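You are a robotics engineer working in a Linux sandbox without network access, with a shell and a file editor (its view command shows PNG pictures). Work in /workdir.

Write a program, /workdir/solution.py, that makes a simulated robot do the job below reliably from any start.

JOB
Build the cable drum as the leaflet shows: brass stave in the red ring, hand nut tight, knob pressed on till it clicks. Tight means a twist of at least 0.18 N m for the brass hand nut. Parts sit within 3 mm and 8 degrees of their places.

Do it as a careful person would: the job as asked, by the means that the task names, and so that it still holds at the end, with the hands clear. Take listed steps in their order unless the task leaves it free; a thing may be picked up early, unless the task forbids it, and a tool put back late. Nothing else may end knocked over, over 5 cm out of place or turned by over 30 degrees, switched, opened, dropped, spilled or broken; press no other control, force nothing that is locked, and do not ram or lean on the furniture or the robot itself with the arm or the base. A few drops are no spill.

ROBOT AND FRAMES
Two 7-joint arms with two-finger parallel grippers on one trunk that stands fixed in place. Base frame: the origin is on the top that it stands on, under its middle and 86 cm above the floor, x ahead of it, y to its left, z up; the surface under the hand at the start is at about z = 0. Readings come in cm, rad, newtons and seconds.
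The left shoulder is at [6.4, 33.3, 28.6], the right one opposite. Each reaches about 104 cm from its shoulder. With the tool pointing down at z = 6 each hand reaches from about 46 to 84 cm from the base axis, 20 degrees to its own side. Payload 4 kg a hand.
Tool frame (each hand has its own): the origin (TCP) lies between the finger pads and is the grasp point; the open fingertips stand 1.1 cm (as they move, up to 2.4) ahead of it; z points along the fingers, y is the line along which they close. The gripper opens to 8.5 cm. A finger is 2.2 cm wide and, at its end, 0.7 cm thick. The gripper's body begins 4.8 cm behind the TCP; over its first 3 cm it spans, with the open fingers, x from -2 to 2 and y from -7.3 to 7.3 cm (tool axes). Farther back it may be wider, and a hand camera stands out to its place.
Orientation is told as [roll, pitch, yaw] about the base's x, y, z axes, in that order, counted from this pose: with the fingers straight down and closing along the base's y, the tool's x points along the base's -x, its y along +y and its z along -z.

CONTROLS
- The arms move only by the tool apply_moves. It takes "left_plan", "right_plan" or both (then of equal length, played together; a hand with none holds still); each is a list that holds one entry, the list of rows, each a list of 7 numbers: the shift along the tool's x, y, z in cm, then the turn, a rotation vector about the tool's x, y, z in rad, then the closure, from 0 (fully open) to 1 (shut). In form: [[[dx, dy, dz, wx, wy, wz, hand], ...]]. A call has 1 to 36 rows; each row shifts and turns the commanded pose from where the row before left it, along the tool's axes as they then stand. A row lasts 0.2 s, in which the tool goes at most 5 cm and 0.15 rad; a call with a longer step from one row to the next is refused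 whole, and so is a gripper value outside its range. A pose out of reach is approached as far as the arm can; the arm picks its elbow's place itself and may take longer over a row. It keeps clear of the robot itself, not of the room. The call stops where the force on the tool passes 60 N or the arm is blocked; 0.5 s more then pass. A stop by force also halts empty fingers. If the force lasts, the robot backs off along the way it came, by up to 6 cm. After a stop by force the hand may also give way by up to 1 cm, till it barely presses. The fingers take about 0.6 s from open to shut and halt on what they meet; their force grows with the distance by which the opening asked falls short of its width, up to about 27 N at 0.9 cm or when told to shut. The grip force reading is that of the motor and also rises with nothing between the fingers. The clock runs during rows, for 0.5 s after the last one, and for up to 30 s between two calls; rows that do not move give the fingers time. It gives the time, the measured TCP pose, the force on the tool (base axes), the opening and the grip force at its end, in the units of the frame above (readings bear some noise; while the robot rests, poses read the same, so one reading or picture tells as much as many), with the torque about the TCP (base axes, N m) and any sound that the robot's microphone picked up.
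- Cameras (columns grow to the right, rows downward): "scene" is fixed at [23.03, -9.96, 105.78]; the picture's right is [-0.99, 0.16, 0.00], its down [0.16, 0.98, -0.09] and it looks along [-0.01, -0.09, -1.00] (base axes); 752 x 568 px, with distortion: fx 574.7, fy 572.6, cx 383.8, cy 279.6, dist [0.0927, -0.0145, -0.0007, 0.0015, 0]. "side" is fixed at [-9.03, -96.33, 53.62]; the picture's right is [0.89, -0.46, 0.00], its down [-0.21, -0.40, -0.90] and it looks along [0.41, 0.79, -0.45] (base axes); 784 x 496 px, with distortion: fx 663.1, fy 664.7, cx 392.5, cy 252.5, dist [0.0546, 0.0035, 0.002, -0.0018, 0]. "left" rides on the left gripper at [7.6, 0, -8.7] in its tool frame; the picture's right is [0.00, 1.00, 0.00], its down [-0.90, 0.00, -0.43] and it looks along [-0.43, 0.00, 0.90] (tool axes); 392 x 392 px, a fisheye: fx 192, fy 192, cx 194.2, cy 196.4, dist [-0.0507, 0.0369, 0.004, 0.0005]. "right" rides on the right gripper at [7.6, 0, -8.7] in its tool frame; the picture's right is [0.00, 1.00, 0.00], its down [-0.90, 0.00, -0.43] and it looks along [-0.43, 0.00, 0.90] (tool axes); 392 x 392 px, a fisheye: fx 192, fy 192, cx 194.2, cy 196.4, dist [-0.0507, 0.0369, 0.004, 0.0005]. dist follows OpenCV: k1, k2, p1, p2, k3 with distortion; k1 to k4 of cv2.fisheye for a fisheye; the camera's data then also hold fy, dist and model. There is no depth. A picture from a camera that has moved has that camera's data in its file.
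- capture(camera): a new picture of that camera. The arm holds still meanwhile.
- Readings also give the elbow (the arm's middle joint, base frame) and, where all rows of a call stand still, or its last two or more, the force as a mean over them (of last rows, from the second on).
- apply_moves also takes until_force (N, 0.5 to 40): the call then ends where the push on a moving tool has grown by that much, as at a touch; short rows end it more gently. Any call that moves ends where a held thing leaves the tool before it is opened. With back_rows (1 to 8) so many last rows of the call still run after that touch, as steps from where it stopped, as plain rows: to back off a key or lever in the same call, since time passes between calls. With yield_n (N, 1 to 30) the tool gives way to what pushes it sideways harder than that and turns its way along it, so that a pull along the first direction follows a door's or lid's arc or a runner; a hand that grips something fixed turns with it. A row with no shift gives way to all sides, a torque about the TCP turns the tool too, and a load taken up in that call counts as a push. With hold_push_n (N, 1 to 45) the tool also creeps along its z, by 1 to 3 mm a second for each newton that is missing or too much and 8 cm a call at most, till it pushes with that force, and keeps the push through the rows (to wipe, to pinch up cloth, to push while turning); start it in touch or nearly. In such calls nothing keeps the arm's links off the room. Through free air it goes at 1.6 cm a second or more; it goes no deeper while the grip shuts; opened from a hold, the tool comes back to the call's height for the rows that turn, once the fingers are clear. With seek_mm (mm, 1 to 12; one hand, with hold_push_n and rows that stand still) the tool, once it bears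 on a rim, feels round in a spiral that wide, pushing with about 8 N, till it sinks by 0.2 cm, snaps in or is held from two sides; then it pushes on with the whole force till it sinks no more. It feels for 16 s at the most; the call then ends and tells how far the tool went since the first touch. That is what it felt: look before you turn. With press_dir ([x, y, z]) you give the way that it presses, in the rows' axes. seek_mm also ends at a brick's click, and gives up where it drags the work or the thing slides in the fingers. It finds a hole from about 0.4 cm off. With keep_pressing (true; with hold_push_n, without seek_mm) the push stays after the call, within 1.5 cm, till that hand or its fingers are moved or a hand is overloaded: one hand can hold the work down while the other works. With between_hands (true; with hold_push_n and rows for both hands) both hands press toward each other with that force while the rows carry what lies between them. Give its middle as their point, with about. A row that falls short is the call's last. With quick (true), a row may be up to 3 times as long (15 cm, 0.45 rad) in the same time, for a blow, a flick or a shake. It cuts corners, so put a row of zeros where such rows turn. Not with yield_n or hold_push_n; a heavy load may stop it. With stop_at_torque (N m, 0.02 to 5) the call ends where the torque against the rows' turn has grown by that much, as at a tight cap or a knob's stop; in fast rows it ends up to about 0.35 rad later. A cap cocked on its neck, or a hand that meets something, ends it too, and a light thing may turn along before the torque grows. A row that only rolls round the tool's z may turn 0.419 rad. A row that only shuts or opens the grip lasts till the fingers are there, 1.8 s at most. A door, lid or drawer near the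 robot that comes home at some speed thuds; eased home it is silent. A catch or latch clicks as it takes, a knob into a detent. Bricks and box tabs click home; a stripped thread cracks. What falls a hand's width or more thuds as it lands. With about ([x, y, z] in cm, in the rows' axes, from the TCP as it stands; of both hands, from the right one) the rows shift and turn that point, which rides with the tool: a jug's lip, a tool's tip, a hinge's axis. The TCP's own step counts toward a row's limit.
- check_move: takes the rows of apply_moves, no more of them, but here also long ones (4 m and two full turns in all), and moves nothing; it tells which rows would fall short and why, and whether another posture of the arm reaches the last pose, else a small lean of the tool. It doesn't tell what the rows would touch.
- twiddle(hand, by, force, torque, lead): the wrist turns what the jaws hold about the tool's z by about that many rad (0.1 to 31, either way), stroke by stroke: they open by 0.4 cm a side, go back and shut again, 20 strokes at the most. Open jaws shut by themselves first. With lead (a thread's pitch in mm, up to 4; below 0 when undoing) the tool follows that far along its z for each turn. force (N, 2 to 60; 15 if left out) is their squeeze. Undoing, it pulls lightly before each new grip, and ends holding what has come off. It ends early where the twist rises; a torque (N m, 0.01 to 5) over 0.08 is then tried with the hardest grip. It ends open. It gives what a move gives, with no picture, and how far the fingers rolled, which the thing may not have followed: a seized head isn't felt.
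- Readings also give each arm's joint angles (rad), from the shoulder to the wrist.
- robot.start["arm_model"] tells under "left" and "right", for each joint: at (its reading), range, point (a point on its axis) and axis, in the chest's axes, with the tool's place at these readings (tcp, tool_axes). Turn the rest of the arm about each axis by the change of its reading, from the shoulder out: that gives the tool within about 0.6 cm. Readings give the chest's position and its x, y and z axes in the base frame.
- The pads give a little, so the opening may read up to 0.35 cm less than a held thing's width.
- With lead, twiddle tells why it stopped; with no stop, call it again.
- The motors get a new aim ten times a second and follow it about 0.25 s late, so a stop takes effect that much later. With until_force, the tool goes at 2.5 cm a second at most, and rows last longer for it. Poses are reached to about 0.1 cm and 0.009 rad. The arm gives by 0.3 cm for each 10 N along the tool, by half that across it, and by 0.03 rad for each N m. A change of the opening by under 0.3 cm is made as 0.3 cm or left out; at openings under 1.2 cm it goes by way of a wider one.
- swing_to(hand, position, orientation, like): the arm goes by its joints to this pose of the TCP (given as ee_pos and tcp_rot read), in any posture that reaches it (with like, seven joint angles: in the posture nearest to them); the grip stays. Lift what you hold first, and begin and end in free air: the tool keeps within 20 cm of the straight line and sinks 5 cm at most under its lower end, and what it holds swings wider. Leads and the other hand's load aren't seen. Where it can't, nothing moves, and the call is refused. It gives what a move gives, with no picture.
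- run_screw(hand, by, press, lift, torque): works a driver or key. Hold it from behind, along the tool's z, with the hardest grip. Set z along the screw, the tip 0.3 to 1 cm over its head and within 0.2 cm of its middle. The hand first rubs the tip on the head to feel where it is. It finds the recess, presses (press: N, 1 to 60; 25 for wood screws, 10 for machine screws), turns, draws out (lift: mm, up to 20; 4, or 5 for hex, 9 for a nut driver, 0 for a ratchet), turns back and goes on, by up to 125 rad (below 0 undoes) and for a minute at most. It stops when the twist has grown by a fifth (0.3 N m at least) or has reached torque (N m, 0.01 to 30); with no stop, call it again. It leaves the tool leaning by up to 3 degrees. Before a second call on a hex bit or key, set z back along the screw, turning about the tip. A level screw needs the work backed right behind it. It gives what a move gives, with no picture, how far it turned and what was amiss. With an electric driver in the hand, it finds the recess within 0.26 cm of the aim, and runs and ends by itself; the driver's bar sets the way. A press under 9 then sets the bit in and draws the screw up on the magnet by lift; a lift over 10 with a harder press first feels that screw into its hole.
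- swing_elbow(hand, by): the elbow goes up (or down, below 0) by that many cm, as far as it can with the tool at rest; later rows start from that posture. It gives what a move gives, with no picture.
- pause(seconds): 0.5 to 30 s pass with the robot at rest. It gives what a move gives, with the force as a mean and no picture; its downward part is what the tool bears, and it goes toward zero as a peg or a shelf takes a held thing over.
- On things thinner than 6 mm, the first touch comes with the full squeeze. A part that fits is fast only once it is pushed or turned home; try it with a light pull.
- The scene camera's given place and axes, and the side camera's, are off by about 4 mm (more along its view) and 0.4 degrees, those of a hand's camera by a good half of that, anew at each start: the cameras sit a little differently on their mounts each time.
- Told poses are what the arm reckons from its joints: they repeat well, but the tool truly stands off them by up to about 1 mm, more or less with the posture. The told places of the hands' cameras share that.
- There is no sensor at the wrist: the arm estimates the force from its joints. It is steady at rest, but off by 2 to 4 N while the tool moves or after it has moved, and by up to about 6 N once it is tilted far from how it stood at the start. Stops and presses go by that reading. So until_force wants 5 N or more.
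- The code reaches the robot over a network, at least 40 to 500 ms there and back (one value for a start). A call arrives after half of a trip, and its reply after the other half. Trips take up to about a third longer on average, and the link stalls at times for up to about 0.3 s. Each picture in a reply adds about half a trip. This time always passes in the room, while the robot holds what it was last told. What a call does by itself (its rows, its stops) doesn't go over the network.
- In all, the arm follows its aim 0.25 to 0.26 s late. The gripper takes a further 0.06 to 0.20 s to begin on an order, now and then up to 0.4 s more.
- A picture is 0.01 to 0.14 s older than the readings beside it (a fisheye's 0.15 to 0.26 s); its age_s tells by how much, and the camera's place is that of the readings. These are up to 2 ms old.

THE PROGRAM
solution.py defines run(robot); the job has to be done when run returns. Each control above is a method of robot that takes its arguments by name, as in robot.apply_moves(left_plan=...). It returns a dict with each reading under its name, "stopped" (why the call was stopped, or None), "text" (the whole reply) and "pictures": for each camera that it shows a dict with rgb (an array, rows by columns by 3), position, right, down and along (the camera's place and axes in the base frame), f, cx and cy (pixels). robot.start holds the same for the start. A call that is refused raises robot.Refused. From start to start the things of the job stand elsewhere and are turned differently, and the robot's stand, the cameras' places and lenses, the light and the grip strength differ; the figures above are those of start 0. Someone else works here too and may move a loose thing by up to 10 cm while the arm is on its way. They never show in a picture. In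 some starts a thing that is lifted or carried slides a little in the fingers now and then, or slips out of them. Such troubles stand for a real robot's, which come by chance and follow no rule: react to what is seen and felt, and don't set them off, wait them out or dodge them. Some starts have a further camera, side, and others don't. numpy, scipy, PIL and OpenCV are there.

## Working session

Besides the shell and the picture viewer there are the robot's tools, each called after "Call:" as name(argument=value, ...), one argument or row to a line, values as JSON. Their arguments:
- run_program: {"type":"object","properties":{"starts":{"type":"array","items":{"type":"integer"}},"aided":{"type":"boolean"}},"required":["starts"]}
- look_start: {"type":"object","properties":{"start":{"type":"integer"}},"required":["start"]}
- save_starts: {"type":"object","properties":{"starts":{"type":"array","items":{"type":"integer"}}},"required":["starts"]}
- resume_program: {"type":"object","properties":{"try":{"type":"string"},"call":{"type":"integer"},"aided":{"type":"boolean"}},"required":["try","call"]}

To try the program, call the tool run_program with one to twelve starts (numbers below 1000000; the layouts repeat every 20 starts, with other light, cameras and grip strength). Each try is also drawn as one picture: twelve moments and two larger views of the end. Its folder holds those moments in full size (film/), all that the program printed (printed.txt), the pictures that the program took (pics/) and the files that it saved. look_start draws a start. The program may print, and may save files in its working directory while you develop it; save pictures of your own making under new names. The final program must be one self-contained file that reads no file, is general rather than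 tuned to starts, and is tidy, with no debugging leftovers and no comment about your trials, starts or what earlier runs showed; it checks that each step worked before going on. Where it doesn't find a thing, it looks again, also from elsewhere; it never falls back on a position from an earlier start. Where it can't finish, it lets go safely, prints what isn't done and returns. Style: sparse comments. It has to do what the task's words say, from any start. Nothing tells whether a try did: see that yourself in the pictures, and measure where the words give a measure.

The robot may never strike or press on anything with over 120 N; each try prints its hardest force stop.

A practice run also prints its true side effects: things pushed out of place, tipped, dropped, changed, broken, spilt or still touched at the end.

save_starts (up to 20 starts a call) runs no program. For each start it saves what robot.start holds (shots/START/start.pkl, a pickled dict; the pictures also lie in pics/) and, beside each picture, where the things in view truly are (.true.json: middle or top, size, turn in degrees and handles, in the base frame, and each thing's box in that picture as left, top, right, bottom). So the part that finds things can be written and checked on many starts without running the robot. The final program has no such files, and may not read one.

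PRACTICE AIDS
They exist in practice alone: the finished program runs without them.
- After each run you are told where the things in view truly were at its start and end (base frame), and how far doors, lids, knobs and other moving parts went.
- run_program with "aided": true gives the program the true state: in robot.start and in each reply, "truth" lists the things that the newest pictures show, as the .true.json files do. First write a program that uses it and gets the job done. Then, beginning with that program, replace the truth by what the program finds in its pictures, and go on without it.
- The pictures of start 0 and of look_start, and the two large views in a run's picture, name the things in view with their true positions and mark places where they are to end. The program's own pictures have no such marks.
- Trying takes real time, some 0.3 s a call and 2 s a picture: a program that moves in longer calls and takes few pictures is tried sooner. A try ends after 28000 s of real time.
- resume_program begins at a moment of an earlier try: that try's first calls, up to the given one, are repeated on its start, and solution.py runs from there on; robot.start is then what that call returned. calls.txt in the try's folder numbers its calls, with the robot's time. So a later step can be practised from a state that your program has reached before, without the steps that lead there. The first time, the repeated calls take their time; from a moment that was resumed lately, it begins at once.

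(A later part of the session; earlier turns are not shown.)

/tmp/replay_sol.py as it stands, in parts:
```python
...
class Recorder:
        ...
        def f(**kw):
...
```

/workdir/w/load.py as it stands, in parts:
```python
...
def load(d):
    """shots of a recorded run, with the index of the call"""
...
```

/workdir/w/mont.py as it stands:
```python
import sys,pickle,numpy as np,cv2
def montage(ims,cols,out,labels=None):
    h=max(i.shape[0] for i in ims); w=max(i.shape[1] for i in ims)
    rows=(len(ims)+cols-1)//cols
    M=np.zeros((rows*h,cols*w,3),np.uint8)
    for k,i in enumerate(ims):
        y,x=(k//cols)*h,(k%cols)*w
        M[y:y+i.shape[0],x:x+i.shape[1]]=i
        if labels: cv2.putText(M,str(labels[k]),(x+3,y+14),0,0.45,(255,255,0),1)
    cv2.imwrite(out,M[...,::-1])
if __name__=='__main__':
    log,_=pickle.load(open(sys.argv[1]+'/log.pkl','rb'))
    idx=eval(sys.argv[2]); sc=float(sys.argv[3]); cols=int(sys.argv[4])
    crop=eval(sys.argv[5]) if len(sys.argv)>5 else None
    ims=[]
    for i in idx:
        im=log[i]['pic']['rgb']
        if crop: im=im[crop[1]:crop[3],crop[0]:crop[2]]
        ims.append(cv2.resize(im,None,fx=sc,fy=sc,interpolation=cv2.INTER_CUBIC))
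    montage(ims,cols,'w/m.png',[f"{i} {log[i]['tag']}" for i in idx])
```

Call:
run_program(
  starts=[60,61,62,63,64,65,66,67,68,69,70,71],
  aided=false,
)

```text
start 60: the program ran to its end; ended at 713 s after 380 calls; force stops 0; side effects: none; picture: runs/015_start60/film.png
truly, at the start (base frame, cm): flanged drum shaft middle [32.2, -15.1, 7.4], turned 31.0 degrees; brass stave middle [28.6, 4.5, 4.5], turned -90.0 degrees; silver stave middle [28.6, -1.3, 4.5], turned -90.0 degrees; silver stave middle [22.6, 10.3, 4.5], turned -90.0 degrees; silver stave middle [22.6, 4.5, 4.5], turned -90.0 degrees; silver stave middle [22.6, -1.3, 4.5], turned -90.0 degrees; silver stave middle [28.6, 10.3, 4.5], turned -90.0 degrees; long sleeve middle [22.6, -30.7, 3.5], turned -90.0 degrees; top flange middle [38.1, 4.5, 2.1], turned -90.0 degrees; red ball bearing middle [26.1, -47.4, 0.5], turned 111.0 degrees; blue collar middle [22.5, -36.1, 1.7], turned 70.0 degrees; drum sprocket middle [29.1, -33.5, 1.7], turned -90.0 degrees; orange crank arm middle [37.1, -49.9, 1.5], turned 47.0 degrees; thick washer middle [29.1, -42.0, 2.0], turned -90.0 degrees; brass hand nut middle [35.6, -40.5, 1.8], turned 90.0 degrees; black crank knob middle [40.2, -29.1, 2.8], turned 59.0 degrees
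truly, at the end (base frame, cm): flanged drum shaft middle [32.2, -15.1, 7.4], turned 31.0 degrees; brass stave middle [34.3, -18.7, 3.7], turned -90.0 degrees; silver stave middle [34.3, -11.3, 3.7], turned -59.0 degrees; silver stave middle [28.1, -15.1, 3.7], turned -180.0 degrees; silver stave middle [30.1, -11.4, 3.7], turned 170.0 degrees; silver stave middle [30.2, -18.7, 3.7], turned -89.0 degrees; silver stave middle [36.5, -15.0, 3.7], turned -92.0 degrees; long sleeve middle [32.3, -15.1, 3.7], turned -166.0 degrees; top flange middle [32.3, -15.0, 7.3], turned -30.0 degrees; red ball bearing middle [32.3, -15.0, 8.9], turned 127.0 degrees; blue collar middle [32.3, -15.0, 10.1], turned 10.0 degrees; drum sprocket middle [32.3, -15.0, 11.5], turned -150.0 degrees; orange crank arm middle [34.8, -13.5, 13.3], turned 31.0 degrees; thick washer middle [14.5, -2.1, 0.2], turned -115.0 degrees; brass hand nut middle [35.6, -40.5, 1.8], turned 90.0 degrees; black crank knob middle [40.2, -29.1, 2.8], turned 59.0 degrees
Stopped: neither hand can take the washer. Not done: washer, hand nut, knob.

start 61: the program ran to its end; ended at 1075 s after 475 calls; force stops 0; side effects: none; picture: runs/015_start61/film.png
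truly, at the start (base frame, cm): flanged drum shaft middle [31.8, 26.1, 7.4], turned -145.0 degrees; brass stave middle [47.2, 38.1, 4.5], turned -131.0 degrees; silver stave middle [43.4, 33.7, 4.5], turned -131.0 degrees; silver stave middle [46.5, 46.4, 4.5], turned -131.0 degrees; silver stave middle [42.7, 42.1, 4.5], turned -131.0 degrees; silver stave middle [38.9, 37.7, 4.5], turned -131.0 degrees; silver stave middle [51.0, 42.5, 4.5], turned -131.0 degrees; long sleeve middle [28.4, 16.4, 1.3], turned -40.0 degrees; top flange middle [53.4, 22.3, 2.1], turned 38.0 degrees; red ball bearing middle [12.8, -9.3, 0.5], turned 167.0 degrees; blue collar middle [14.2, -2.2, 1.2], turned -86.0 degrees; drum sprocket middle [20.5, 9.7, 1.7], turned -130.0 degrees; orange crank arm middle [24.9, -6.5, 2.5], turned -93.0 degrees; thick washer middle [15.1, 3.1, 2.0], turned -130.0 degrees; brass hand nut middle [7.2, 6.2, 1.8], turned -7.0 degrees; black crank knob middle [28.3, 7.8, 2.8], turned -3.0 degrees
truly, at the end (base frame, cm): flanged drum shaft middle [31.8, 26.1, 7.4], turned -145.0 degrees; brass stave middle [29.4, 29.6, 3.7], turned -130.0 degrees; silver stave middle [27.7, 25.8, 3.7], turned -101.0 degrees; silver stave middle [36.0, 26.4, 3.7], turned 125.0 degrees; silver stave middle [34.2, 22.7, 3.7], turned -131.0 degrees; silver stave middle [33.6, 29.9, 3.7], turned -130.0 degrees; silver stave middle [30.0, 22.4, 3.7], turned -130.0 degrees; long sleeve middle [31.9, 26.2, 3.7], turned -6.0 degrees; top flange middle [31.8, 26.1, 7.3], turned 34.0 degrees; red ball bearing middle [31.9, 26.1, 8.9], turned -175.0 degrees; blue collar middle [31.9, 26.1, 10.1], turned -84.0 degrees; drum sprocket middle [31.9, 26.1, 11.5], turned -86.0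 degrees; orange crank arm middle [29.5, 24.5, 13.5], turned -146.0 degrees; thick washer middle [31.9, 26.1, 13.2], turned -102.0 degrees; brass hand nut middle [31.8, 26.1, 14.2], turned 14.0 degrees; black crank knob middle [26.9, 22.8, 14.8], turned 31.0 degrees

start 62: the program ran to its end; ended at 1111 s after 472 calls; force stops 0; side effects: none; picture: runs/015_start62/film.png
truly, at the start (base frame, cm): flanged drum shaft middle [32.6, 28.6, 7.4], turned -130.0 degrees; brass stave middle [51.3, 40.1, 4.5], turned -128.0 degrees; silver stave middle [47.8, 35.5, 4.5], turned -128.0 degrees; silver stave middle [50.1, 48.3, 4.5], turned -128.0 degrees; silver stave middle [46.6, 43.8, 4.5], turned -128.0 degrees; silver stave middle [43.0, 39.2, 4.5], turned -128.0 degrees; silver stave middle [54.9, 44.7, 4.5], turned -128.0 degrees; long sleeve middle [23.0, 26.8, 1.3], turned -11.0 degrees; top flange middle [58.3, 24.8, 2.1], turned 144.0 degrees; red ball bearing middle [17.9, 15.3, 1.5], turned -137.0 degrees; blue collar middle [12.5, 8.9, 1.7], turned -160.0 degrees; drum sprocket middle [30.1, 14.3, 1.7], turned 138.0 degrees; orange crank arm middle [23.2, -3.0, 2.5], turned 66.0 degrees; thick washer middle [18.4, 6.8, 2.0], turned -137.0 degrees; brass hand nut middle [12.9, -0.2, 0.8], turned -78.0 degrees; black crank knob middle [37.3, 7.6, 2.8], turned -25.0 degrees
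truly, at the end (base frame, cm): flanged drum shaft middle [32.6, 28.5, 7.4], turned -131.0 degrees; brass stave middle [29.4, 31.3, 3.7], turned -160.0 degrees; silver stave middle [28.6, 27.1, 3.7], turned -101.0 degrees; silver stave middle [36.5, 30.0, 3.7], turned -70.0 degrees; silver stave middle [35.8, 25.8, 3.7], turned -160.0 degrees; silver stave middle [33.4, 32.7, 3.7], turned -161.0 degrees; silver stave middle [31.8, 24.4, 3.7], turned -56.0 degrees; long sleeve middle [32.6, 28.5, 3.7], turned -36.0 degrees; top flange middle [32.6, 28.5, 7.3], turned 110.0 degrees; red ball bearing middle [32.6, 28.5, 8.9], turned -40.0 degrees; blue collar middle [32.6, 28.6, 10.1], turned -95.0 degrees; drum sprocket middle [32.6, 28.5, 11.5], turned 170.0 degrees; orange crank arm middle [30.7, 26.4, 13.5], turned -131.0 degrees; thick washer middle [32.6, 28.6, 13.2], turned -100.0 degrees; brass hand nut middle [32.6, 28.5, 14.2], turned -68.0 degrees; black crank knob middle [28.7, 24.0, 14.8], turned -6.0 degrees

start 63: the program ran to its end; ended at 1240 s after 601 calls; force stops 0; side effects: none; picture: runs/015_start63/film.png
truly, at the start (base frame, cm): flanged drum shaft middle [36.9, 19.3, 7.4], turned -127.0 degrees; brass stave middle [49.1, 35.2, 4.5], turned -133.0 degrees; silver stave middle [45.1, 31.0, 4.5], turned -133.0 degrees; silver stave middle [48.7, 43.5, 4.5], turned -133.0 degrees; silver stave middle [44.7, 39.3, 4.5], turned -133.0 degrees; silver stave middle [40.7, 35.1, 4.5], turned -133.0 degrees; silver stave middle [53.0, 39.4, 4.5], turned -133.0 degrees; long sleeve middle [17.2, 23.6, 1.3], turned 5.0 degrees; top flange middle [62.7, 31.9, 2.1], turned 44.0 degrees; red ball bearing middle [10.6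, 11.7, 1.3], turned -86.0 degrees; blue collar middle [9.1, 0.2, 0.7], turned 172.0 degrees; drum sprocket middle [22.9, 8.4, 1.7], turned -65.0 degrees; orange crank arm middle [16.4, -2.4, 2.5], turned -121.0 degrees; thick washer middle [15.4, 1.2, 2.0], turned -132.0 degrees; brass hand nut middle [21.6, -7.6, 1.8], turned 176.0 degrees; black crank knob middle [43.6, 7.7, 1.5], turned -100.0 degrees
truly, at the end (base frame, cm): flanged drum shaft middle [36.9, 19.3, 7.4], turned -126.0 degrees; brass stave middle [33.6, 21.8, 3.7], turned -142.0 degrees; silver stave middle [36.5, 15.2, 3.7], turned -141.0 degrees; silver stave middle [40.8, 21.0, 3.7], turned 83.0 degrees; silver stave middle [40.3, 16.8, 3.7], turned -142.0 degrees; silver stave middle [37.4, 23.5, 3.7], turned 128.0 degrees; silver stave middle [33.0, 17.7, 3.7], turned 159.0 degrees; long sleeve middle [36.9, 19.3, 3.7], turned -167.0 degrees; top flange middle [37.0, 19.4, 7.3], turned 53.0 degrees; red ball bearing middle [37.0, 19.3, 8.9], turned -104.0 degrees; blue collar middle [37.0, 19.4, 10.1], turned -2.0 degrees; drum sprocket middle [37.0, 19.3, 11.5], turned -8.0 degrees; orange crank arm middle [35.2, 17.0, 13.5], turned -127.0 degrees; thick washer middle [37.0, 19.4, 13.2], turned -85.0 degrees; brass hand nut middle [36.9, 19.3, 14.2], turned -146.0 degrees; black crank knob middle [33.4, 14.5, 14.8], turned -156.0 degrees

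start 64: the program ran to its end; ended at 1072 s after 494 calls; force stops 0; side effects: none; picture: runs/015_start64/film.png
truly, at the start (base frame, cm): flanged drum shaft middle [35.4, 28.1, 7.4], turned -126.0 degrees; brass stave middle [49.8, 42.4, 4.5], turned -126.0 degrees; silver stave middle [46.4, 37.7, 4.5], turned -126.0 degrees; silver stave middle [48.3, 50.6, 4.5], turned -126.0 degrees; silver stave middle [44.9, 45.9, 4.5], turned -126.0 degrees; silver stave middle [41.5, 41.2, 4.5], turned -126.0 degrees; silver stave middle [53.2, 47.1, 4.5], turned -126.0 degrees; long sleeve middle [21.6, 19.6, 3.5], turned -133.0 degrees; top flange middle [57.5, 36.8, 2.1], turned -126.0 degrees; red ball bearing middle [21.1, -0.9, 1.3], turned 70.0 degrees; blue collar middle [32.3, 1.3, 1.7], turned 85.0 degrees; drum sprocket middle [24.4, 13.1, 1.7], turned -133.0 degrees; orange crank arm middle [15.5, 17.2, 2.5], turned 132.0 degrees; thick washer middle [18.6, 6.9, 2.0], turned -133.0 degrees; brass hand nut middle [11.7, 1.0, 0.8], turned -174.0 degrees; black crank knob middle [40.1, 16.0, 1.5], turned -83.0 degrees
truly, at the end (base frame, cm): flanged drum shaft middle [35.4, 28.0, 7.4], turned -126.0 degrees; brass stave middle [32.0, 30.5, 3.7], turned -111.0 degrees; silver stave middle [31.6, 26.3, 3.7], turned -112.0 degrees; silver stave middle [39.3, 29.7, 3.7], turned -141.0 degrees; silver stave middle [38.8, 25.5, 3.7], turned 109.0 degrees; silver stave middle [35.9, 32.2, 3.7], turned -127.0 degrees; silver stave middle [34.9, 23.8, 3.7], turned -145.0 degrees; long sleeve middle [35.5, 28.0, 3.7], turned -110.0 degrees; top flange middle [35.4, 28.0, 7.3], turned 173.0 degrees; red ball bearing middle [35.5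, 28.0, 8.9], turned 71.0 degrees; blue collar middle [35.5, 28.0, 10.1], turned 123.0 degrees; drum sprocket middle [35.5, 28.0, 11.5], turned -126.0 degrees; orange crank arm middle [33.7, 25.7, 13.5], turned -126.0 degrees; thick washer middle [35.5, 28.1, 13.2], turned -112.0 degrees; brass hand nut middle [35.4, 28.0, 14.2], turned -177.0 degrees; black crank knob middle [31.9, 23.2, 14.8], turned -133.0 degrees

start 65: the program ran to its end; ended at 948 s after 479 calls; force stops 0; side effects: none; picture: runs/015_start65/film.png
truly, at the start (base frame, cm): flanged drum shaft middle [41.2, 22.4, 7.4], turned 33.0 degrees; brass stave middle [49.0, 41.5, 4.5], turned -130.0 degrees; silver stave middle [45.3, 37.1, 4.5], turned -130.0 degrees; silver stave middle [48.2, 49.8, 4.5], turned -130.0 degrees; silver stave middle [44.5, 45.4, 4.5], turned -130.0 degrees; silver stave middle [40.7, 41.0, 4.5], turned -130.0 degrees; silver stave middle [52.8, 45.9, 4.5], turned -130.0 degrees; long sleeve middle [22.2, 23.1, 3.5], turned -96.0 degrees; top flange middle [56.2, 35.4, 2.1], turned -130.0 degrees; red ball bearing middle [18.1, -7.9, 0.5], turned 166.0 degrees; blue collar middle [10.7, 4.0, 0.7], turned -73.0 degrees; drum sprocket middle [26.7, 19.7, 1.7], turned 137.0 degrees; orange crank arm middle [28.0, -1.9, 2.8], turned -156.0 degrees; thick washer middle [18.2, 8.3, 2.0], turned -132.0 degrees; brass hand nut middle [26.8, 9.0, 1.8], turned 35.0 degrees; black crank knob middle [35.9, -1.2, 1.5], turned -162.0 degrees
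truly, at the end (base frame, cm): flanged drum shaft middle [41.2, 22.5, 7.4], turned 33.0 degrees; brass stave middle [43.5, 18.9, 3.7], turned -132.0 degrees; silver stave middle [43.2, 26.2, 3.7], turned -133.0 degrees; silver stave middle [37.0, 22.3, 3.7], turned -133.0 degrees; silver stave middle [39.0, 26.0, 3.7], turned -118.0 degrees; silver stave middle [39.3, 18.8, 3.7], turned -133.0 degrees; silver stave middle [45.5, 22.6, 3.7], turned -177.0 degrees; long sleeve middle [41.2, 22.5, 3.7], turned -64.0 degrees; top flange middle [41.3, 22.5, 7.3], turned -88.0 degrees; red ball bearing middle [41.3, 22.5, 8.9], turned -147.0 degrees; blue collar middle [41.3, 22.5, 10.1], turned -41.0 degrees; drum sprocket middle [41.2, 22.5, 11.5], turned 152.0 degrees; orange crank arm middle [43.7, 24.0, 13.5], turned 32.0 degrees; thick washer middle [41.2, 22.5, 13.2], turned -163.0 degrees; brass hand nut middle [41.2, 22.5, 14.2], turned 56.0 degrees; black crank knob middle [46.3, 25.7, 14.8], turned -86.0 degrees

start 66: the program ran to its end; ended at 1213 s after 511 calls; force stops 0; side effects: none; picture: runs/015_start66/film.png
truly, at the start (base frame, cm): flanged drum shaft middle [34.6, 27.2, 7.4], turned 142.0 degrees; brass stave middle [52.8, 39.9, 4.5], turned -138.0 degrees; silver stave middle [48.5, 36.0, 4.5], turned -138.0 degrees; silver stave middle [53.1, 48.2, 4.5], turned -138.0 degrees; silver stave middle [48.8, 44.3, 4.5], turned -138.0 degrees; silver stave middle [44.5, 40.4, 4.5], turned -138.0 degrees; silver stave middle [57.1, 43.8, 4.5], turned -138.0 degrees; long sleeve middle [19.6, 20.8, 3.5], turned 133.0 degrees; top flange middle [56.4, 24.0, 2.1], turned 130.0 degrees; red ball bearing middle [7.1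, 6.5, 0.5], turned -17.0 degrees; blue collar middle [24.7, -4.7, 1.7], turned 86.0 degrees; drum sprocket middle [24.9, 12.6, 1.7], turned -138.0 degrees; orange crank arm middle [32.1, 1.6, 3.3], turned 45.0 degrees; thick washer middle [18.6, 6.9, 2.0], turned -138.0 degrees; brass hand nut middle [24.1, 3.1, 1.8], turned 42.0 degrees; black crank knob middle [31.5, 13.0, 2.8], turned -141.0 degrees
truly, at the end (base frame, cm): flanged drum shaft middle [34.6, 27.2, 7.4], turned 141.0 degrees; brass stave middle [37.3, 30.5, 3.7], turned 111.0 degrees; silver stave middle [30.5, 27.8, 3.7], turned -114.0 degrees; silver stave middle [36.1, 23.2, 3.7], turned -68.0 degrees; silver stave middle [32.0, 23.9, 3.7], turned -143.0 degrees; silver stave middle [38.7, 26.6, 3.7], turned -143.0 degrees; silver stave middle [33.1, 31.2, 3.7], turned -144.0 degrees; long sleeve middle [34.6, 27.2, 3.7], turned 169.0 degrees; top flange middle [34.6, 27.2, 7.3], turned -159.0 degrees; red ball bearing middle [34.7, 27.2, 8.9], turned 20.0 degrees; blue collar middle [34.6, 27.2, 10.1], turned 77.0 degrees; drum sprocket middle [34.6, 27.2, 11.5], turned -99.0 degrees; orange crank arm middle [32.4, 29.0, 13.5], turned 140.0 degrees; thick washer middle [34.6, 27.1, 13.2], turned -167.0 degrees; brass hand nut middle [34.6, 27.2, 14.2], turned 66.0 degrees; black crank knob middle [30.0, 31.0, 14.8], turned -105.0 degrees

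start 67: the program ran to its end; ended at 1371 s after 779 calls; force stops 0; side effects: none; picture: runs/015_start67/film.png
truly, at the start (base frame, cm): flanged drum shaft middle [30.5, -15.9, 7.4], turned -178.0 degrees; brass stave middle [30.7, 3.7, 4.5], turned -92.0 degrees; silver stave middle [30.5, -2.1, 4.5], turned -92.0 degrees; silver stave middle [24.9, 9.7, 4.5], turned -92.0 degrees; silver stave middle [24.7, 3.9, 4.5], turned -92.0 degrees; silver stave middle [24.5, -1.9, 4.5], turned -92.0 degrees; silver stave middle [30.9, 9.5, 4.5], turned -92.0 degrees; long sleeve middle [23.4, -26.5, 1.3], turned -170.0 degrees; top flange middle [40.2, 3.4, 2.1], turned -92.0 degrees; red ball bearing middle [19.5, -46.4, 1.5], turned -53.0 degrees; blue collar middle [34.7, -48.1, 1.2], turned -119.0 degrees; drum sprocket middle [22.7, -37.9, 1.7], turned 170.0 degrees; orange crank arm middle [40.5, -42.5, 2.9], turned -48.0 degrees; thick washer middle [27.8, -44.5, 2.0], turned -79.0 degrees; brass hand nut middle [26.4, -50.3, 0.8], turned -137.0 degrees; black crank knob middle [26.5, -25.6, 1.5], turned 10.0 degrees
truly, at the end (base frame, cm): flanged drum shaft middle [30.2, -15.9, 7.4], turned -177.0 degrees; brass stave middle [29.9, -11.7, 3.7], turned 146.0 degrees; silver stave middle [26.6, -18.3, 3.7], turned -87.0 degrees; silver stave middle [33.9, -17.8, 3.7], turned -88.0 degrees; silver stave middle [30.4, -20.2, 3.7], turned -87.0 degrees; silver stave middle [33.7, -13.7, 3.7], turned -87.0 degrees; silver stave middle [26.4, -14.0, 3.7], turned -89.0 degrees; long sleeve middle [30.1, -15.9, 3.7], turned -67.0 degrees; top flange middle [30.2, -16.0, 7.3], turned -57.0 degrees; red ball bearing middle [30.1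, -15.9, 8.9], turned -82.0 degrees; blue collar middle [30.2, -15.9, 10.1], turned -70.0 degrees; drum sprocket middle [30.2, -15.9, 11.5], turned -58.0 degrees; orange crank arm middle [27.2, -16.1, 13.5], turned -177.0 degrees; thick washer middle [30.2, -15.9, 13.2], turned -58.0 degrees; brass hand nut middle [30.2, -15.9, 14.2], turned -143.0 degrees; black crank knob middle [24.1, -16.2, 14.8], turned -78.0 degrees

start 68: the program ran to its end; ended at 1326 s after 535 calls; force stops 0; side effects: none; picture: runs/015_start68/film.png
truly, at the start (base frame, cm): flanged drum shaft middle [31.3, 29.9, 7.4], turned 76.0 degrees; brass stave middle [54.1, 39.6, 4.5], turned -130.0 degrees; silver stave middle [50.4, 35.2, 4.5], turned -130.0 degrees; silver stave middle [53.3, 47.9, 4.5], turned -130.0 degrees; silver stave middle [49.6, 43.5, 4.5], turned -130.0 degrees; silver stave middle [45.8, 39.0, 4.5], turned -130.0 degrees; silver stave middle [57.9, 44.0, 4.5], turned -130.0 degrees; long sleeve middle [23.7, 20.7, 3.5], turned -31.0 degrees; top flange middle [57.6, 27.3, 2.1], turned 147.0 degrees; red ball bearing middle [23.5, -2.3, 1.5], turned -98.0 degrees; blue collar middle [13.3, 12.2, 1.7], turned 104.0 degrees; drum sprocket middle [26.3, 13.9, 1.7], turned -126.0 degrees; orange crank arm middle [33.0, 1.8, 3.3], turned -135.0 degrees; thick washer middle [19.2, 6.3, 2.0], turned -135.0 degrees; brass hand nut middle [16.2, 2.7, 1.0], turned 20.0 degrees; black crank knob middle [30.2, 6.7, 2.8], turned -81.0 degrees
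truly, at the end (base frame, cm): flanged drum shaft middle [31.3, 29.9, 7.4], turned 76.0 degrees; brass stave middle [35.3, 28.8, 3.7], turned -74.0 degrees; silver stave middle [30.2, 33.9, 3.7], turned -135.0 degrees; silver stave middle [32.4, 25.9, 3.7], turned -135.0 degrees; silver stave middle [28.3, 26.9, 3.7], turned -105.0 degrees; silver stave middle [27.2, 30.9, 3.7], turned -120.0 degrees; silver stave middle [34.3, 32.9, 3.7], turned -180.0 degrees; long sleeve middle [31.3, 29.9, 3.7], turned -17.0 degrees; top flange middle [31.3, 29.9, 7.3], turned 136.0 degrees; red ball bearing middle [31.3, 29.8, 8.9], turned -113.0 degrees; blue collar middle [31.3, 29.9, 10.1], turned 163.0 degrees; drum sprocket middle [31.3, 29.8, 11.5], turned -105.0 degrees; orange crank arm middle [32.0, 32.7, 13.5], turned 75.0 degrees; thick washer middle [31.3, 29.8, 13.2], turned -105.0 degrees; brass hand nut middle [31.3, 29.9, 14.2], turned 99.0 degrees; black crank knob middle [54.1, 10.2, 1.4], turned -65.0 degrees
Stopped: the knob is not in sight. Not done: knob.

start 69: the program ran to its end; ended at 1150 s after 484 calls; force stops 0; side effects: none; picture: runs/015_start69/film.png
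truly, at the start (base frame, cm): flanged drum shaft middle [34.0, 28.0, 7.4], turned 82.0 degrees; brass stave middle [49.8, 41.7, 4.5], turned -133.0 degrees; silver stave middle [45.9, 37.5, 4.5], turned -133.0 degrees; silver stave middle [49.3, 50.1, 4.5], turned -133.0 degrees; silver stave middle [45.4, 45.8, 4.5], turned -133.0 degrees; silver stave middle [41.5, 41.5, 4.5], turned -133.0 degrees; silver stave middle [53.7, 46.0, 4.5], turned -133.0 degrees; long sleeve middle [22.6, 18.9, 3.5], turned -135.0 degrees; top flange middle [57.7, 24.5, 1.9], turned -42.0 degrees; red ball bearing middle [18.5, 14.8, 1.5], turned -135.0 degrees; blue collar middle [33.3, -3.4, 1.3], turned 39.0 degrees; drum sprocket middle [25.2, 12.3, 1.7], turned -135.0 degrees; orange crank arm middle [18.2, -1.5, 1.5], turned -64.0 degrees; thick washer middle [19.2, 6.3, 2.0], turned -135.0 degrees; brass hand nut middle [29.0, 5.5, 1.8], turned -132.0 degrees; black crank knob middle [36.5, 7.2, 2.8], turned -32.0 degrees
truly, at the end (base frame, cm): flanged drum shaft middle [33.9, 27.9, 7.4], turned 81.0 degrees; brass stave middle [38.0, 27.3, 3.7], turned 111.0 degrees; silver stave middle [32.4, 31.8, 3.7], turned -98.0 degrees; silver stave middle [35.5, 24.0, 3.7], turned -128.0 degrees; silver stave middle [31.3, 24.6, 3.7], turned -129.0 degrees; silver stave middle [29.8, 28.5, 3.7], turned -145.0 degrees; silver stave middle [36.5, 31.2, 3.7], turned -144.0 degrees; long sleeve middle [34.0, 27.9, 3.7], turned -99.0 degrees; top flange middle [33.9, 27.9, 7.3], turned 21.0 degrees; red ball bearing middle [33.9, 27.9, 8.9], turned -129.0 degrees; blue collar middle [34.0, 27.9, 10.1], turned 159.0 degrees; drum sprocket middle [33.9, 27.9, 11.5], turned -99.0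 degrees; orange crank arm middle [34.4, 30.7, 13.5], turned 81.0 degrees; thick washer middle [33.9, 27.8, 13.2], turned -128.0 degrees; brass hand nut middle [33.9, 27.9, 14.2], turned -106.0 degrees; black crank knob middle [34.9, 33.8, 14.8], turned 10.0 degrees

start 70: the program ran to its end; ended at 1047 s after 497 calls; force stops 0; side effects: none; picture: runs/015_start70/film.png
truly, at the start (base frame, cm): flanged drum shaft middle [31.1, 28.9, 7.4], turned 56.0 degrees; brass stave middle [49.3, 38.2, 4.5], turned -136.0 degrees; silver stave middle [45.2, 34.2, 4.5], turned -136.0 degrees; silver stave middle [49.3, 46.6, 4.5], turned -136.0 degrees; silver stave middle [45.1, 42.5, 4.5], turned -136.0 degrees; silver stave middle [41.0, 38.5, 4.5], turned -136.0 degrees; silver stave middle [53.5, 42.3, 4.5], turned -136.0 degrees; long sleeve middle [19.4, 26.1, 1.3], turned 43.0 degrees; top flange middle [57.7, 24.5, 2.1], turned -68.0 degrees; red ball bearing middle [16.4, 13.3, 1.5], turned -122.0 degrees; blue collar middle [10.5, 11.4, 1.7], turned -32.0 degrees; drum sprocket middle [25.2, 12.3, 1.7], turned -135.0 degrees; orange crank arm middle [21.0, -3.1, 1.5], turned -44.0 degrees; thick washer middle [19.2, 6.3, 2.0], turned -135.0 degrees; brass hand nut middle [11.7, 4.4, 0.8], turned -31.0 degrees; black crank knob middle [41.2, 6.1, 1.8], turned -83.0 degrees
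truly, at the end (base frame, cm): flanged drum shaft middle [31.1, 28.9, 7.4], turned 56.0 degrees; brass stave middle [34.7, 26.5, 3.7], turned -124.0 degrees; silver stave middle [31.4, 33.1, 3.7], turned -154.0 degrees; silver stave middle [30.9, 24.7, 3.7], turned -139.0 degrees; silver stave middle [27.3, 27.0, 3.7], turned -139.0 degrees; silver stave middle [27.7, 31.3, 3.7], turned -138.0 degrees; silver stave middle [34.9, 30.7, 3.7], turned -139.0 degrees; long sleeve middle [31.2, 28.9, 3.7], turned 64.0 degrees; top flange middle [31.1, 28.9, 7.3], turned -4.0 degrees; red ball bearing middle [31.2, 28.9, 8.9], turned -65.0 degrees; blue collar middle [31.1, 28.9, 10.1], turned -23.0 degrees; drum sprocket middle [31.1, 28.8, 11.5], turned -124.0 degrees; orange crank arm middle [32.7, 31.2, 13.5], turned 56.0 degrees; thick washer middle [31.1, 28.8, 13.2], turned -94.0 degrees; brass hand nut middle [31.1, 28.9, 14.2], turned -29.0 degrees; black crank knob middle [34.5, 33.8, 14.8], turned -39.0 degrees

start 71: the program ran to its end; ended at 1326 s after 585 calls; force stops 0; side effects: none; picture: runs/015_start71/film.png
truly, at the start (base frame, cm): flanged drum shaft middle [31.9, -16.4, 7.4], turned -19.0 degrees; brass stave middle [28.6, 4.5, 4.5], turned -90.0 degrees; silver stave middle [28.6, -1.3, 4.5], turned -90.0 degrees; silver stave middle [22.7, 10.3, 4.5], turned -90.0 degrees; silver stave middle [22.6, 4.5, 4.5], turned -90.0 degrees; silver stave middle [22.6, -1.3, 4.5], turned -90.0 degrees; silver stave middle [28.7, 10.3, 4.5], turned -90.0 degrees; long sleeve middle [15.3, -25.6, 1.3], turned -114.0 degrees; top flange middle [38.1, 4.4, 2.1], turned -90.0 degrees; red ball bearing middle [38.0, -43.6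, 1.5], turned -39.0 degrees; blue collar middle [29.9, -49.8, 0.7], turned 50.0 degrees; drum sprocket middle [29.1, -33.5, 1.7], turned -90.0 degrees; orange crank arm middle [42.9, -39.0, 3.3], turned -171.0 degrees; thick washer middle [29.1, -42.0, 2.0], turned -90.0 degrees; brass hand nut middle [19.0, -46.7, 1.0], turned -57.0 degrees; black crank knob middle [37.5, -28.0, 2.8], turned -79.0 degrees
truly, at the end (base frame, cm): flanged drum shaft middle [31.9, -16.3, 7.4], turned -19.0 degrees; brass stave middle [30.5, -20.3, 3.7], turned -79.0 degrees; silver stave middle [36.1, -15.5, 3.7], turned -95.0 degrees; silver stave middle [29.2, -13.1, 3.7], turned 40.0 degrees; silver stave middle [33.3, -12.3, 3.7], turned 161.0 degrees; silver stave middle [27.7, -17.1, 3.7], turned -51.0 degrees; silver stave middle [34.6, -19.5, 3.7], turned -14.0 degrees; long sleeve middle [31.9, -16.3, 3.7], turned 164.0 degrees; top flange middle [31.9, -16.3, 7.3], turned -80.0 degrees; red ball bearing middle [32.0, -16.3, 8.9], turned 2.0 degrees; blue collar middle [31.9, -16.3, 10.1], turned 60.0 degrees; drum sprocket middle [31.9, -16.3, 11.5], turned -139.0 degrees; orange crank arm middle [34.6, -17.3, 13.5], turned -20.0 degrees; thick washer middle [31.9, -16.3, 13.2], turned -37.0 degrees; brass hand nut middle [31.9, -16.3, 14.2], turned -41.0 degrees; black crank knob middle [37.5, -18.3, 14.8], turned -55.0 degrees
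```

View /workdir/runs/015_start60/film.png

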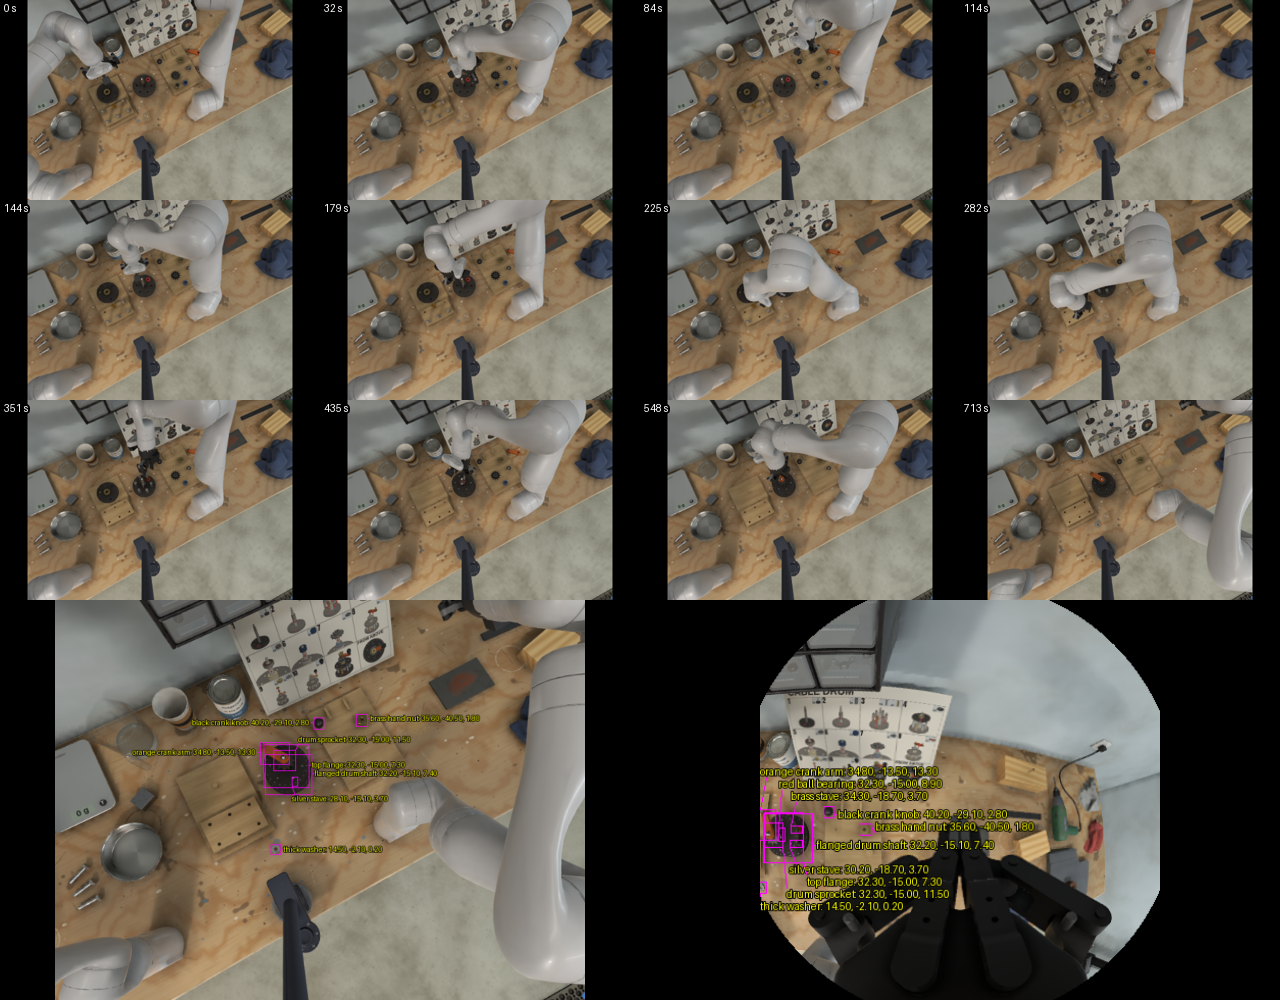

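View /workdir/runs/015_start68/film.png

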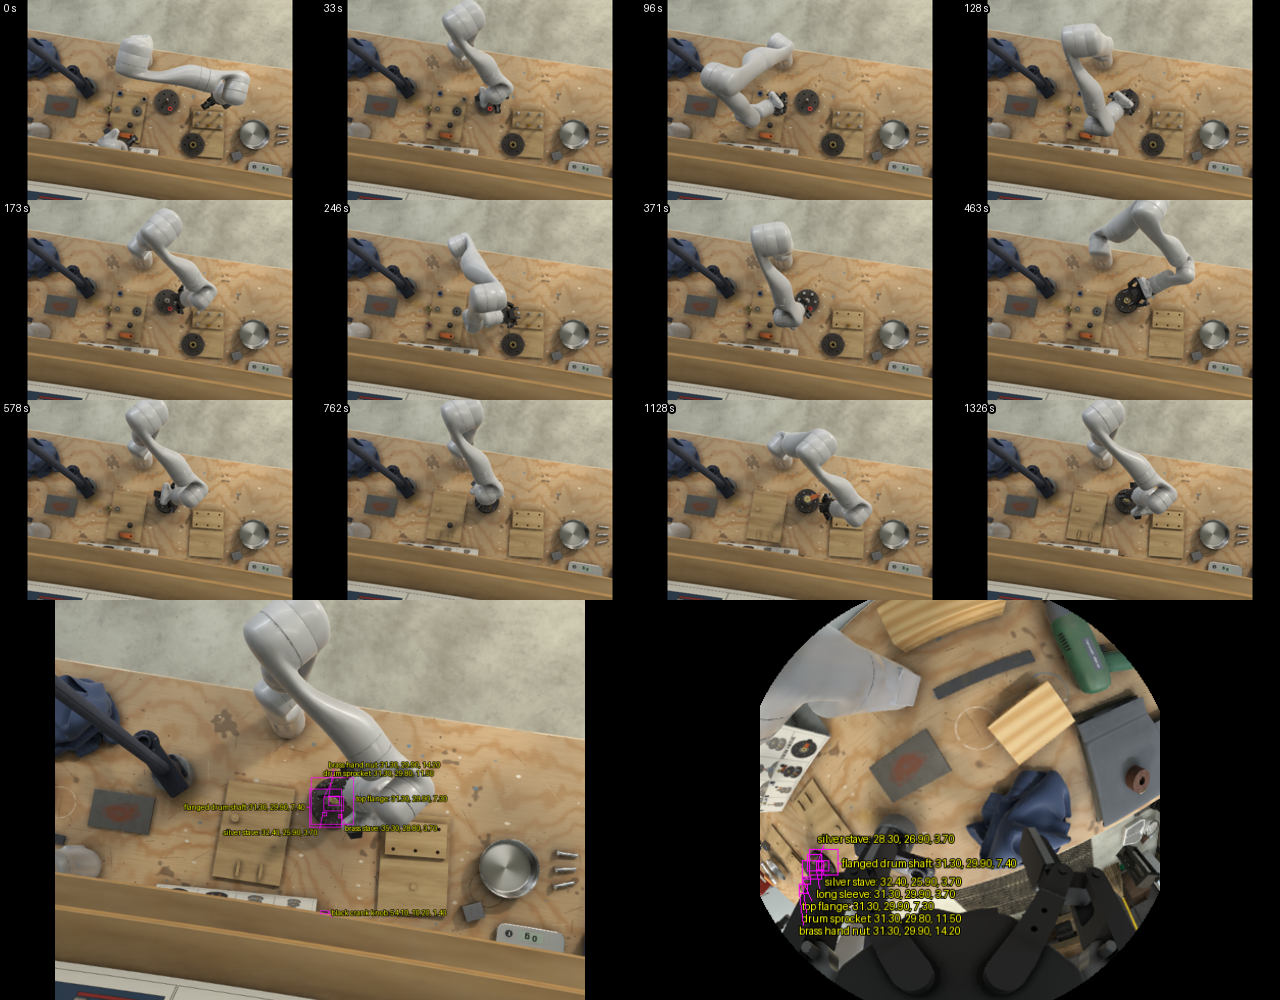

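```bash
cd /workdir; cp solution.py w/final_015.py; cp -r src src_015; ls runs/015_start60 runs/015_start60/* | head -60; ls runs/015_start68/pics | wc -l; tail -45 runs/015_start60/calls.txt | tr '\n' ';' | cut -c1-2500
```

```text
runs/015_start60/calls.txt
runs/015_start60/film.png
runs/015_start60/printed.txt
runs/015_start60/solution.py

runs/015_start60:
calls.txt
film
film.png
pics
printed.txt
solution.py

runs/015_start60/film:
00_0s.png
01_32s.png
02_84s.png
03_114s.png
04_144s.png
05_179s.png
06_225s.png
07_282s.png
08_351s.png
09_435s.png
10_548s.png
11_713s.png

runs/015_start60/pics:
000_left.json
000_left.png
000_right.json
000_right.png
000_scene.json
000_scene.png
000_side.json
000_side.png
008_right.json
008_right.png
012_right.json
012_right.png
015_right.json
015_right.png
019_right.json
019_right.png
023_right.json
023_right.png
026_right.json
026_right.png
030_right.json
030_right.png
033_right.json
033_right.png
037_right.json
037_right.png
043_right.json
043_right.png
047_right.json
047_right.png
055_right.json
055_right.png
250
336 561.5 s apply_moves;337 563.6 s apply_moves;338 565.2 s pause;339 566.7 s apply_moves;340 567.8 s pause;341 567.8 s capture;342 571.9 s swing_to;343 573.0 s pause;344 573.1 s capture;345 606.7 s swing_to;346 611.2 s swing_to;347 612.0 s apply_moves;348 613.0 s pause;349 613.1 s capture;350 615.6 s apply_moves;351 620.6 s swing_to;352 621.7 s pause;353 621.8 s capture;354 628.7 s swing_to;355 629.8 s pause;356 629.9 s capture;357 634.9 s apply_moves;358 636.4 s apply_moves;359 637.5 s pause;360 637.5 s capture;361 641.0 s apply_moves;362 642.1 s pause;363 642.1 s capture;364 643.6 s apply_moves;365 644.8 s apply_moves;366 646.0 s apply_moves;367 647.9 s apply_moves;368 655.7 s apply_moves;369 661.0 s apply_moves;370 662.0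 s apply_moves;371 664.2 s apply_moves;372 665.6 s apply_moves;373 666.7 s pause;374 666.8 s capture;375 671.6 s swing_to;376 672.7 s pause;377 672.8 s capture;378 677.9 s swing_to;379 680.5 s apply_moves;380 713.4 s apply_moves;
```

```bash
cd /workdir; cat > w/pm.py <<'E'
"""python3 w/pm.py RUNDIR FROM TO [cols] [scale]: montage of the run's own pictures"""
import sys,glob,cv2,os,json
sys.path.insert(0,'/workdir/w')
from mont import montage
d,a,b=sys.argv[1],int(sys.argv[2]),int(sys.argv[3]); cols=int(sys.argv[4]) if len(sys.argv)>4 else 4; sc=float(sys.argv[5]) if len(sys.argv)>5 else 1
fs=[f for f in sorted(glob.glob(d+'/pics/*.png')) if a<=int(os.path.basename(f).split('_')[0])<=b]
montage([cv2.resize(cv2.imread(f)[...,::-1],None,fx=sc,fy=sc,interpolation=cv2.INTER_AREA if sc<1 else cv2.INTER_CUBIC) for f in fs],cols,'/workdir/w/m.png',[os.path.basename(f)[:-4]+' '+str([round(x) for x in json.load(open(f[:-4]+'.json'))['position']]) for f in fs])
print(len(fs))
E
python3 w/pm.py runs/015_start60 328 380 4; ls runs/015_start60/pics | tail -30 | tr '\n' ' '; cat runs/015_start60/pics/000_right.json
```

```text
10
347_right.json 347_right.png 355_right.json 355_right.png 358_right.json 358_right.png 364_right.json 364_right.png 369_right.json 369_right.png 372_right.json 372_right.png 381_right.json 381_right.png 384_right.json 384_right.png 390_left.json 390_left.png 394_left.json 394_left.png 397_left.json 397_left.png 401_left.json 401_left.png 405_left.json 405_left.png 416_left.json 416_left.png 419_left.json 419_left.png {"position": [39.13, -56.8, 33.51], "right": [-0.0005, 1.0, -0.0002], "down": [0.9017, 0.0006, 0.4323], "along": [0.4323, 0.0, -0.9017], "f": 192.0, "cx": 194.2, "cy": 196.4, "fy": 192.0, "dist": [-0.0507, 0.0369, 0.004, 0.0005], "model": "fisheye",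 "age_s": 0.163}
```

View /workdir/w/m.png

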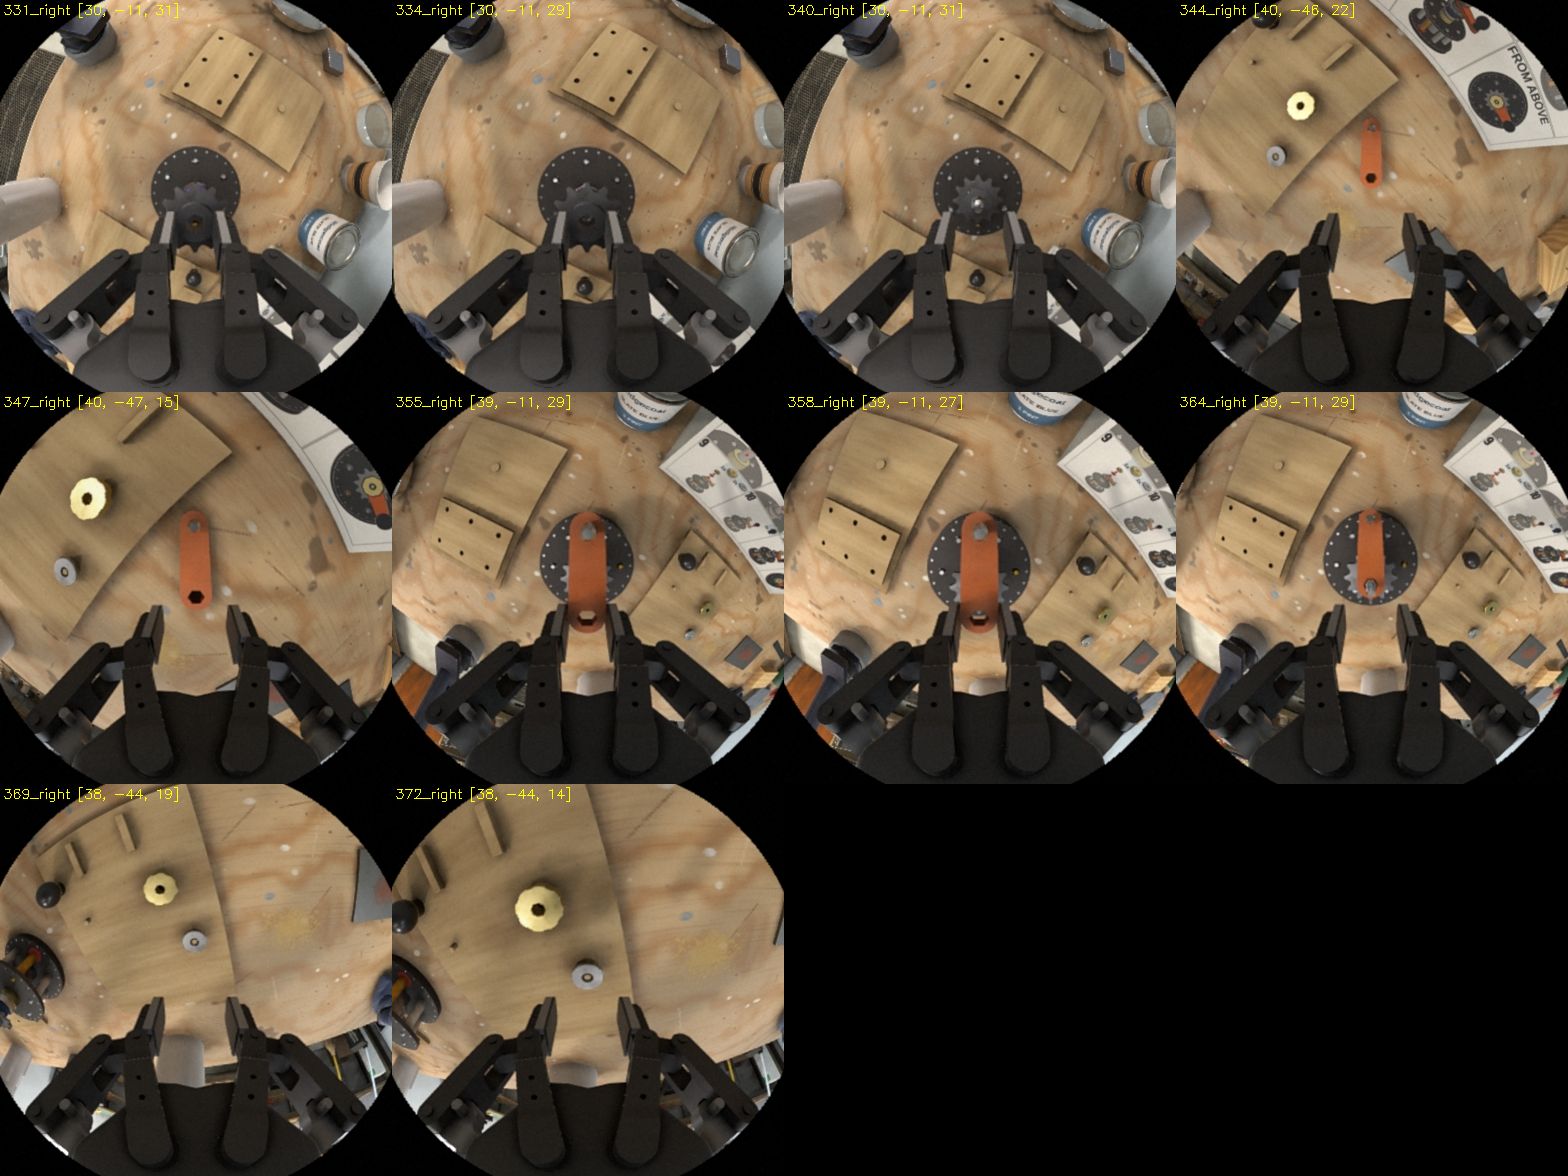

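```bash
cd /workdir; python3 w/pm.py runs/015_start60 381 430 5 0.9
```

```text
9
```

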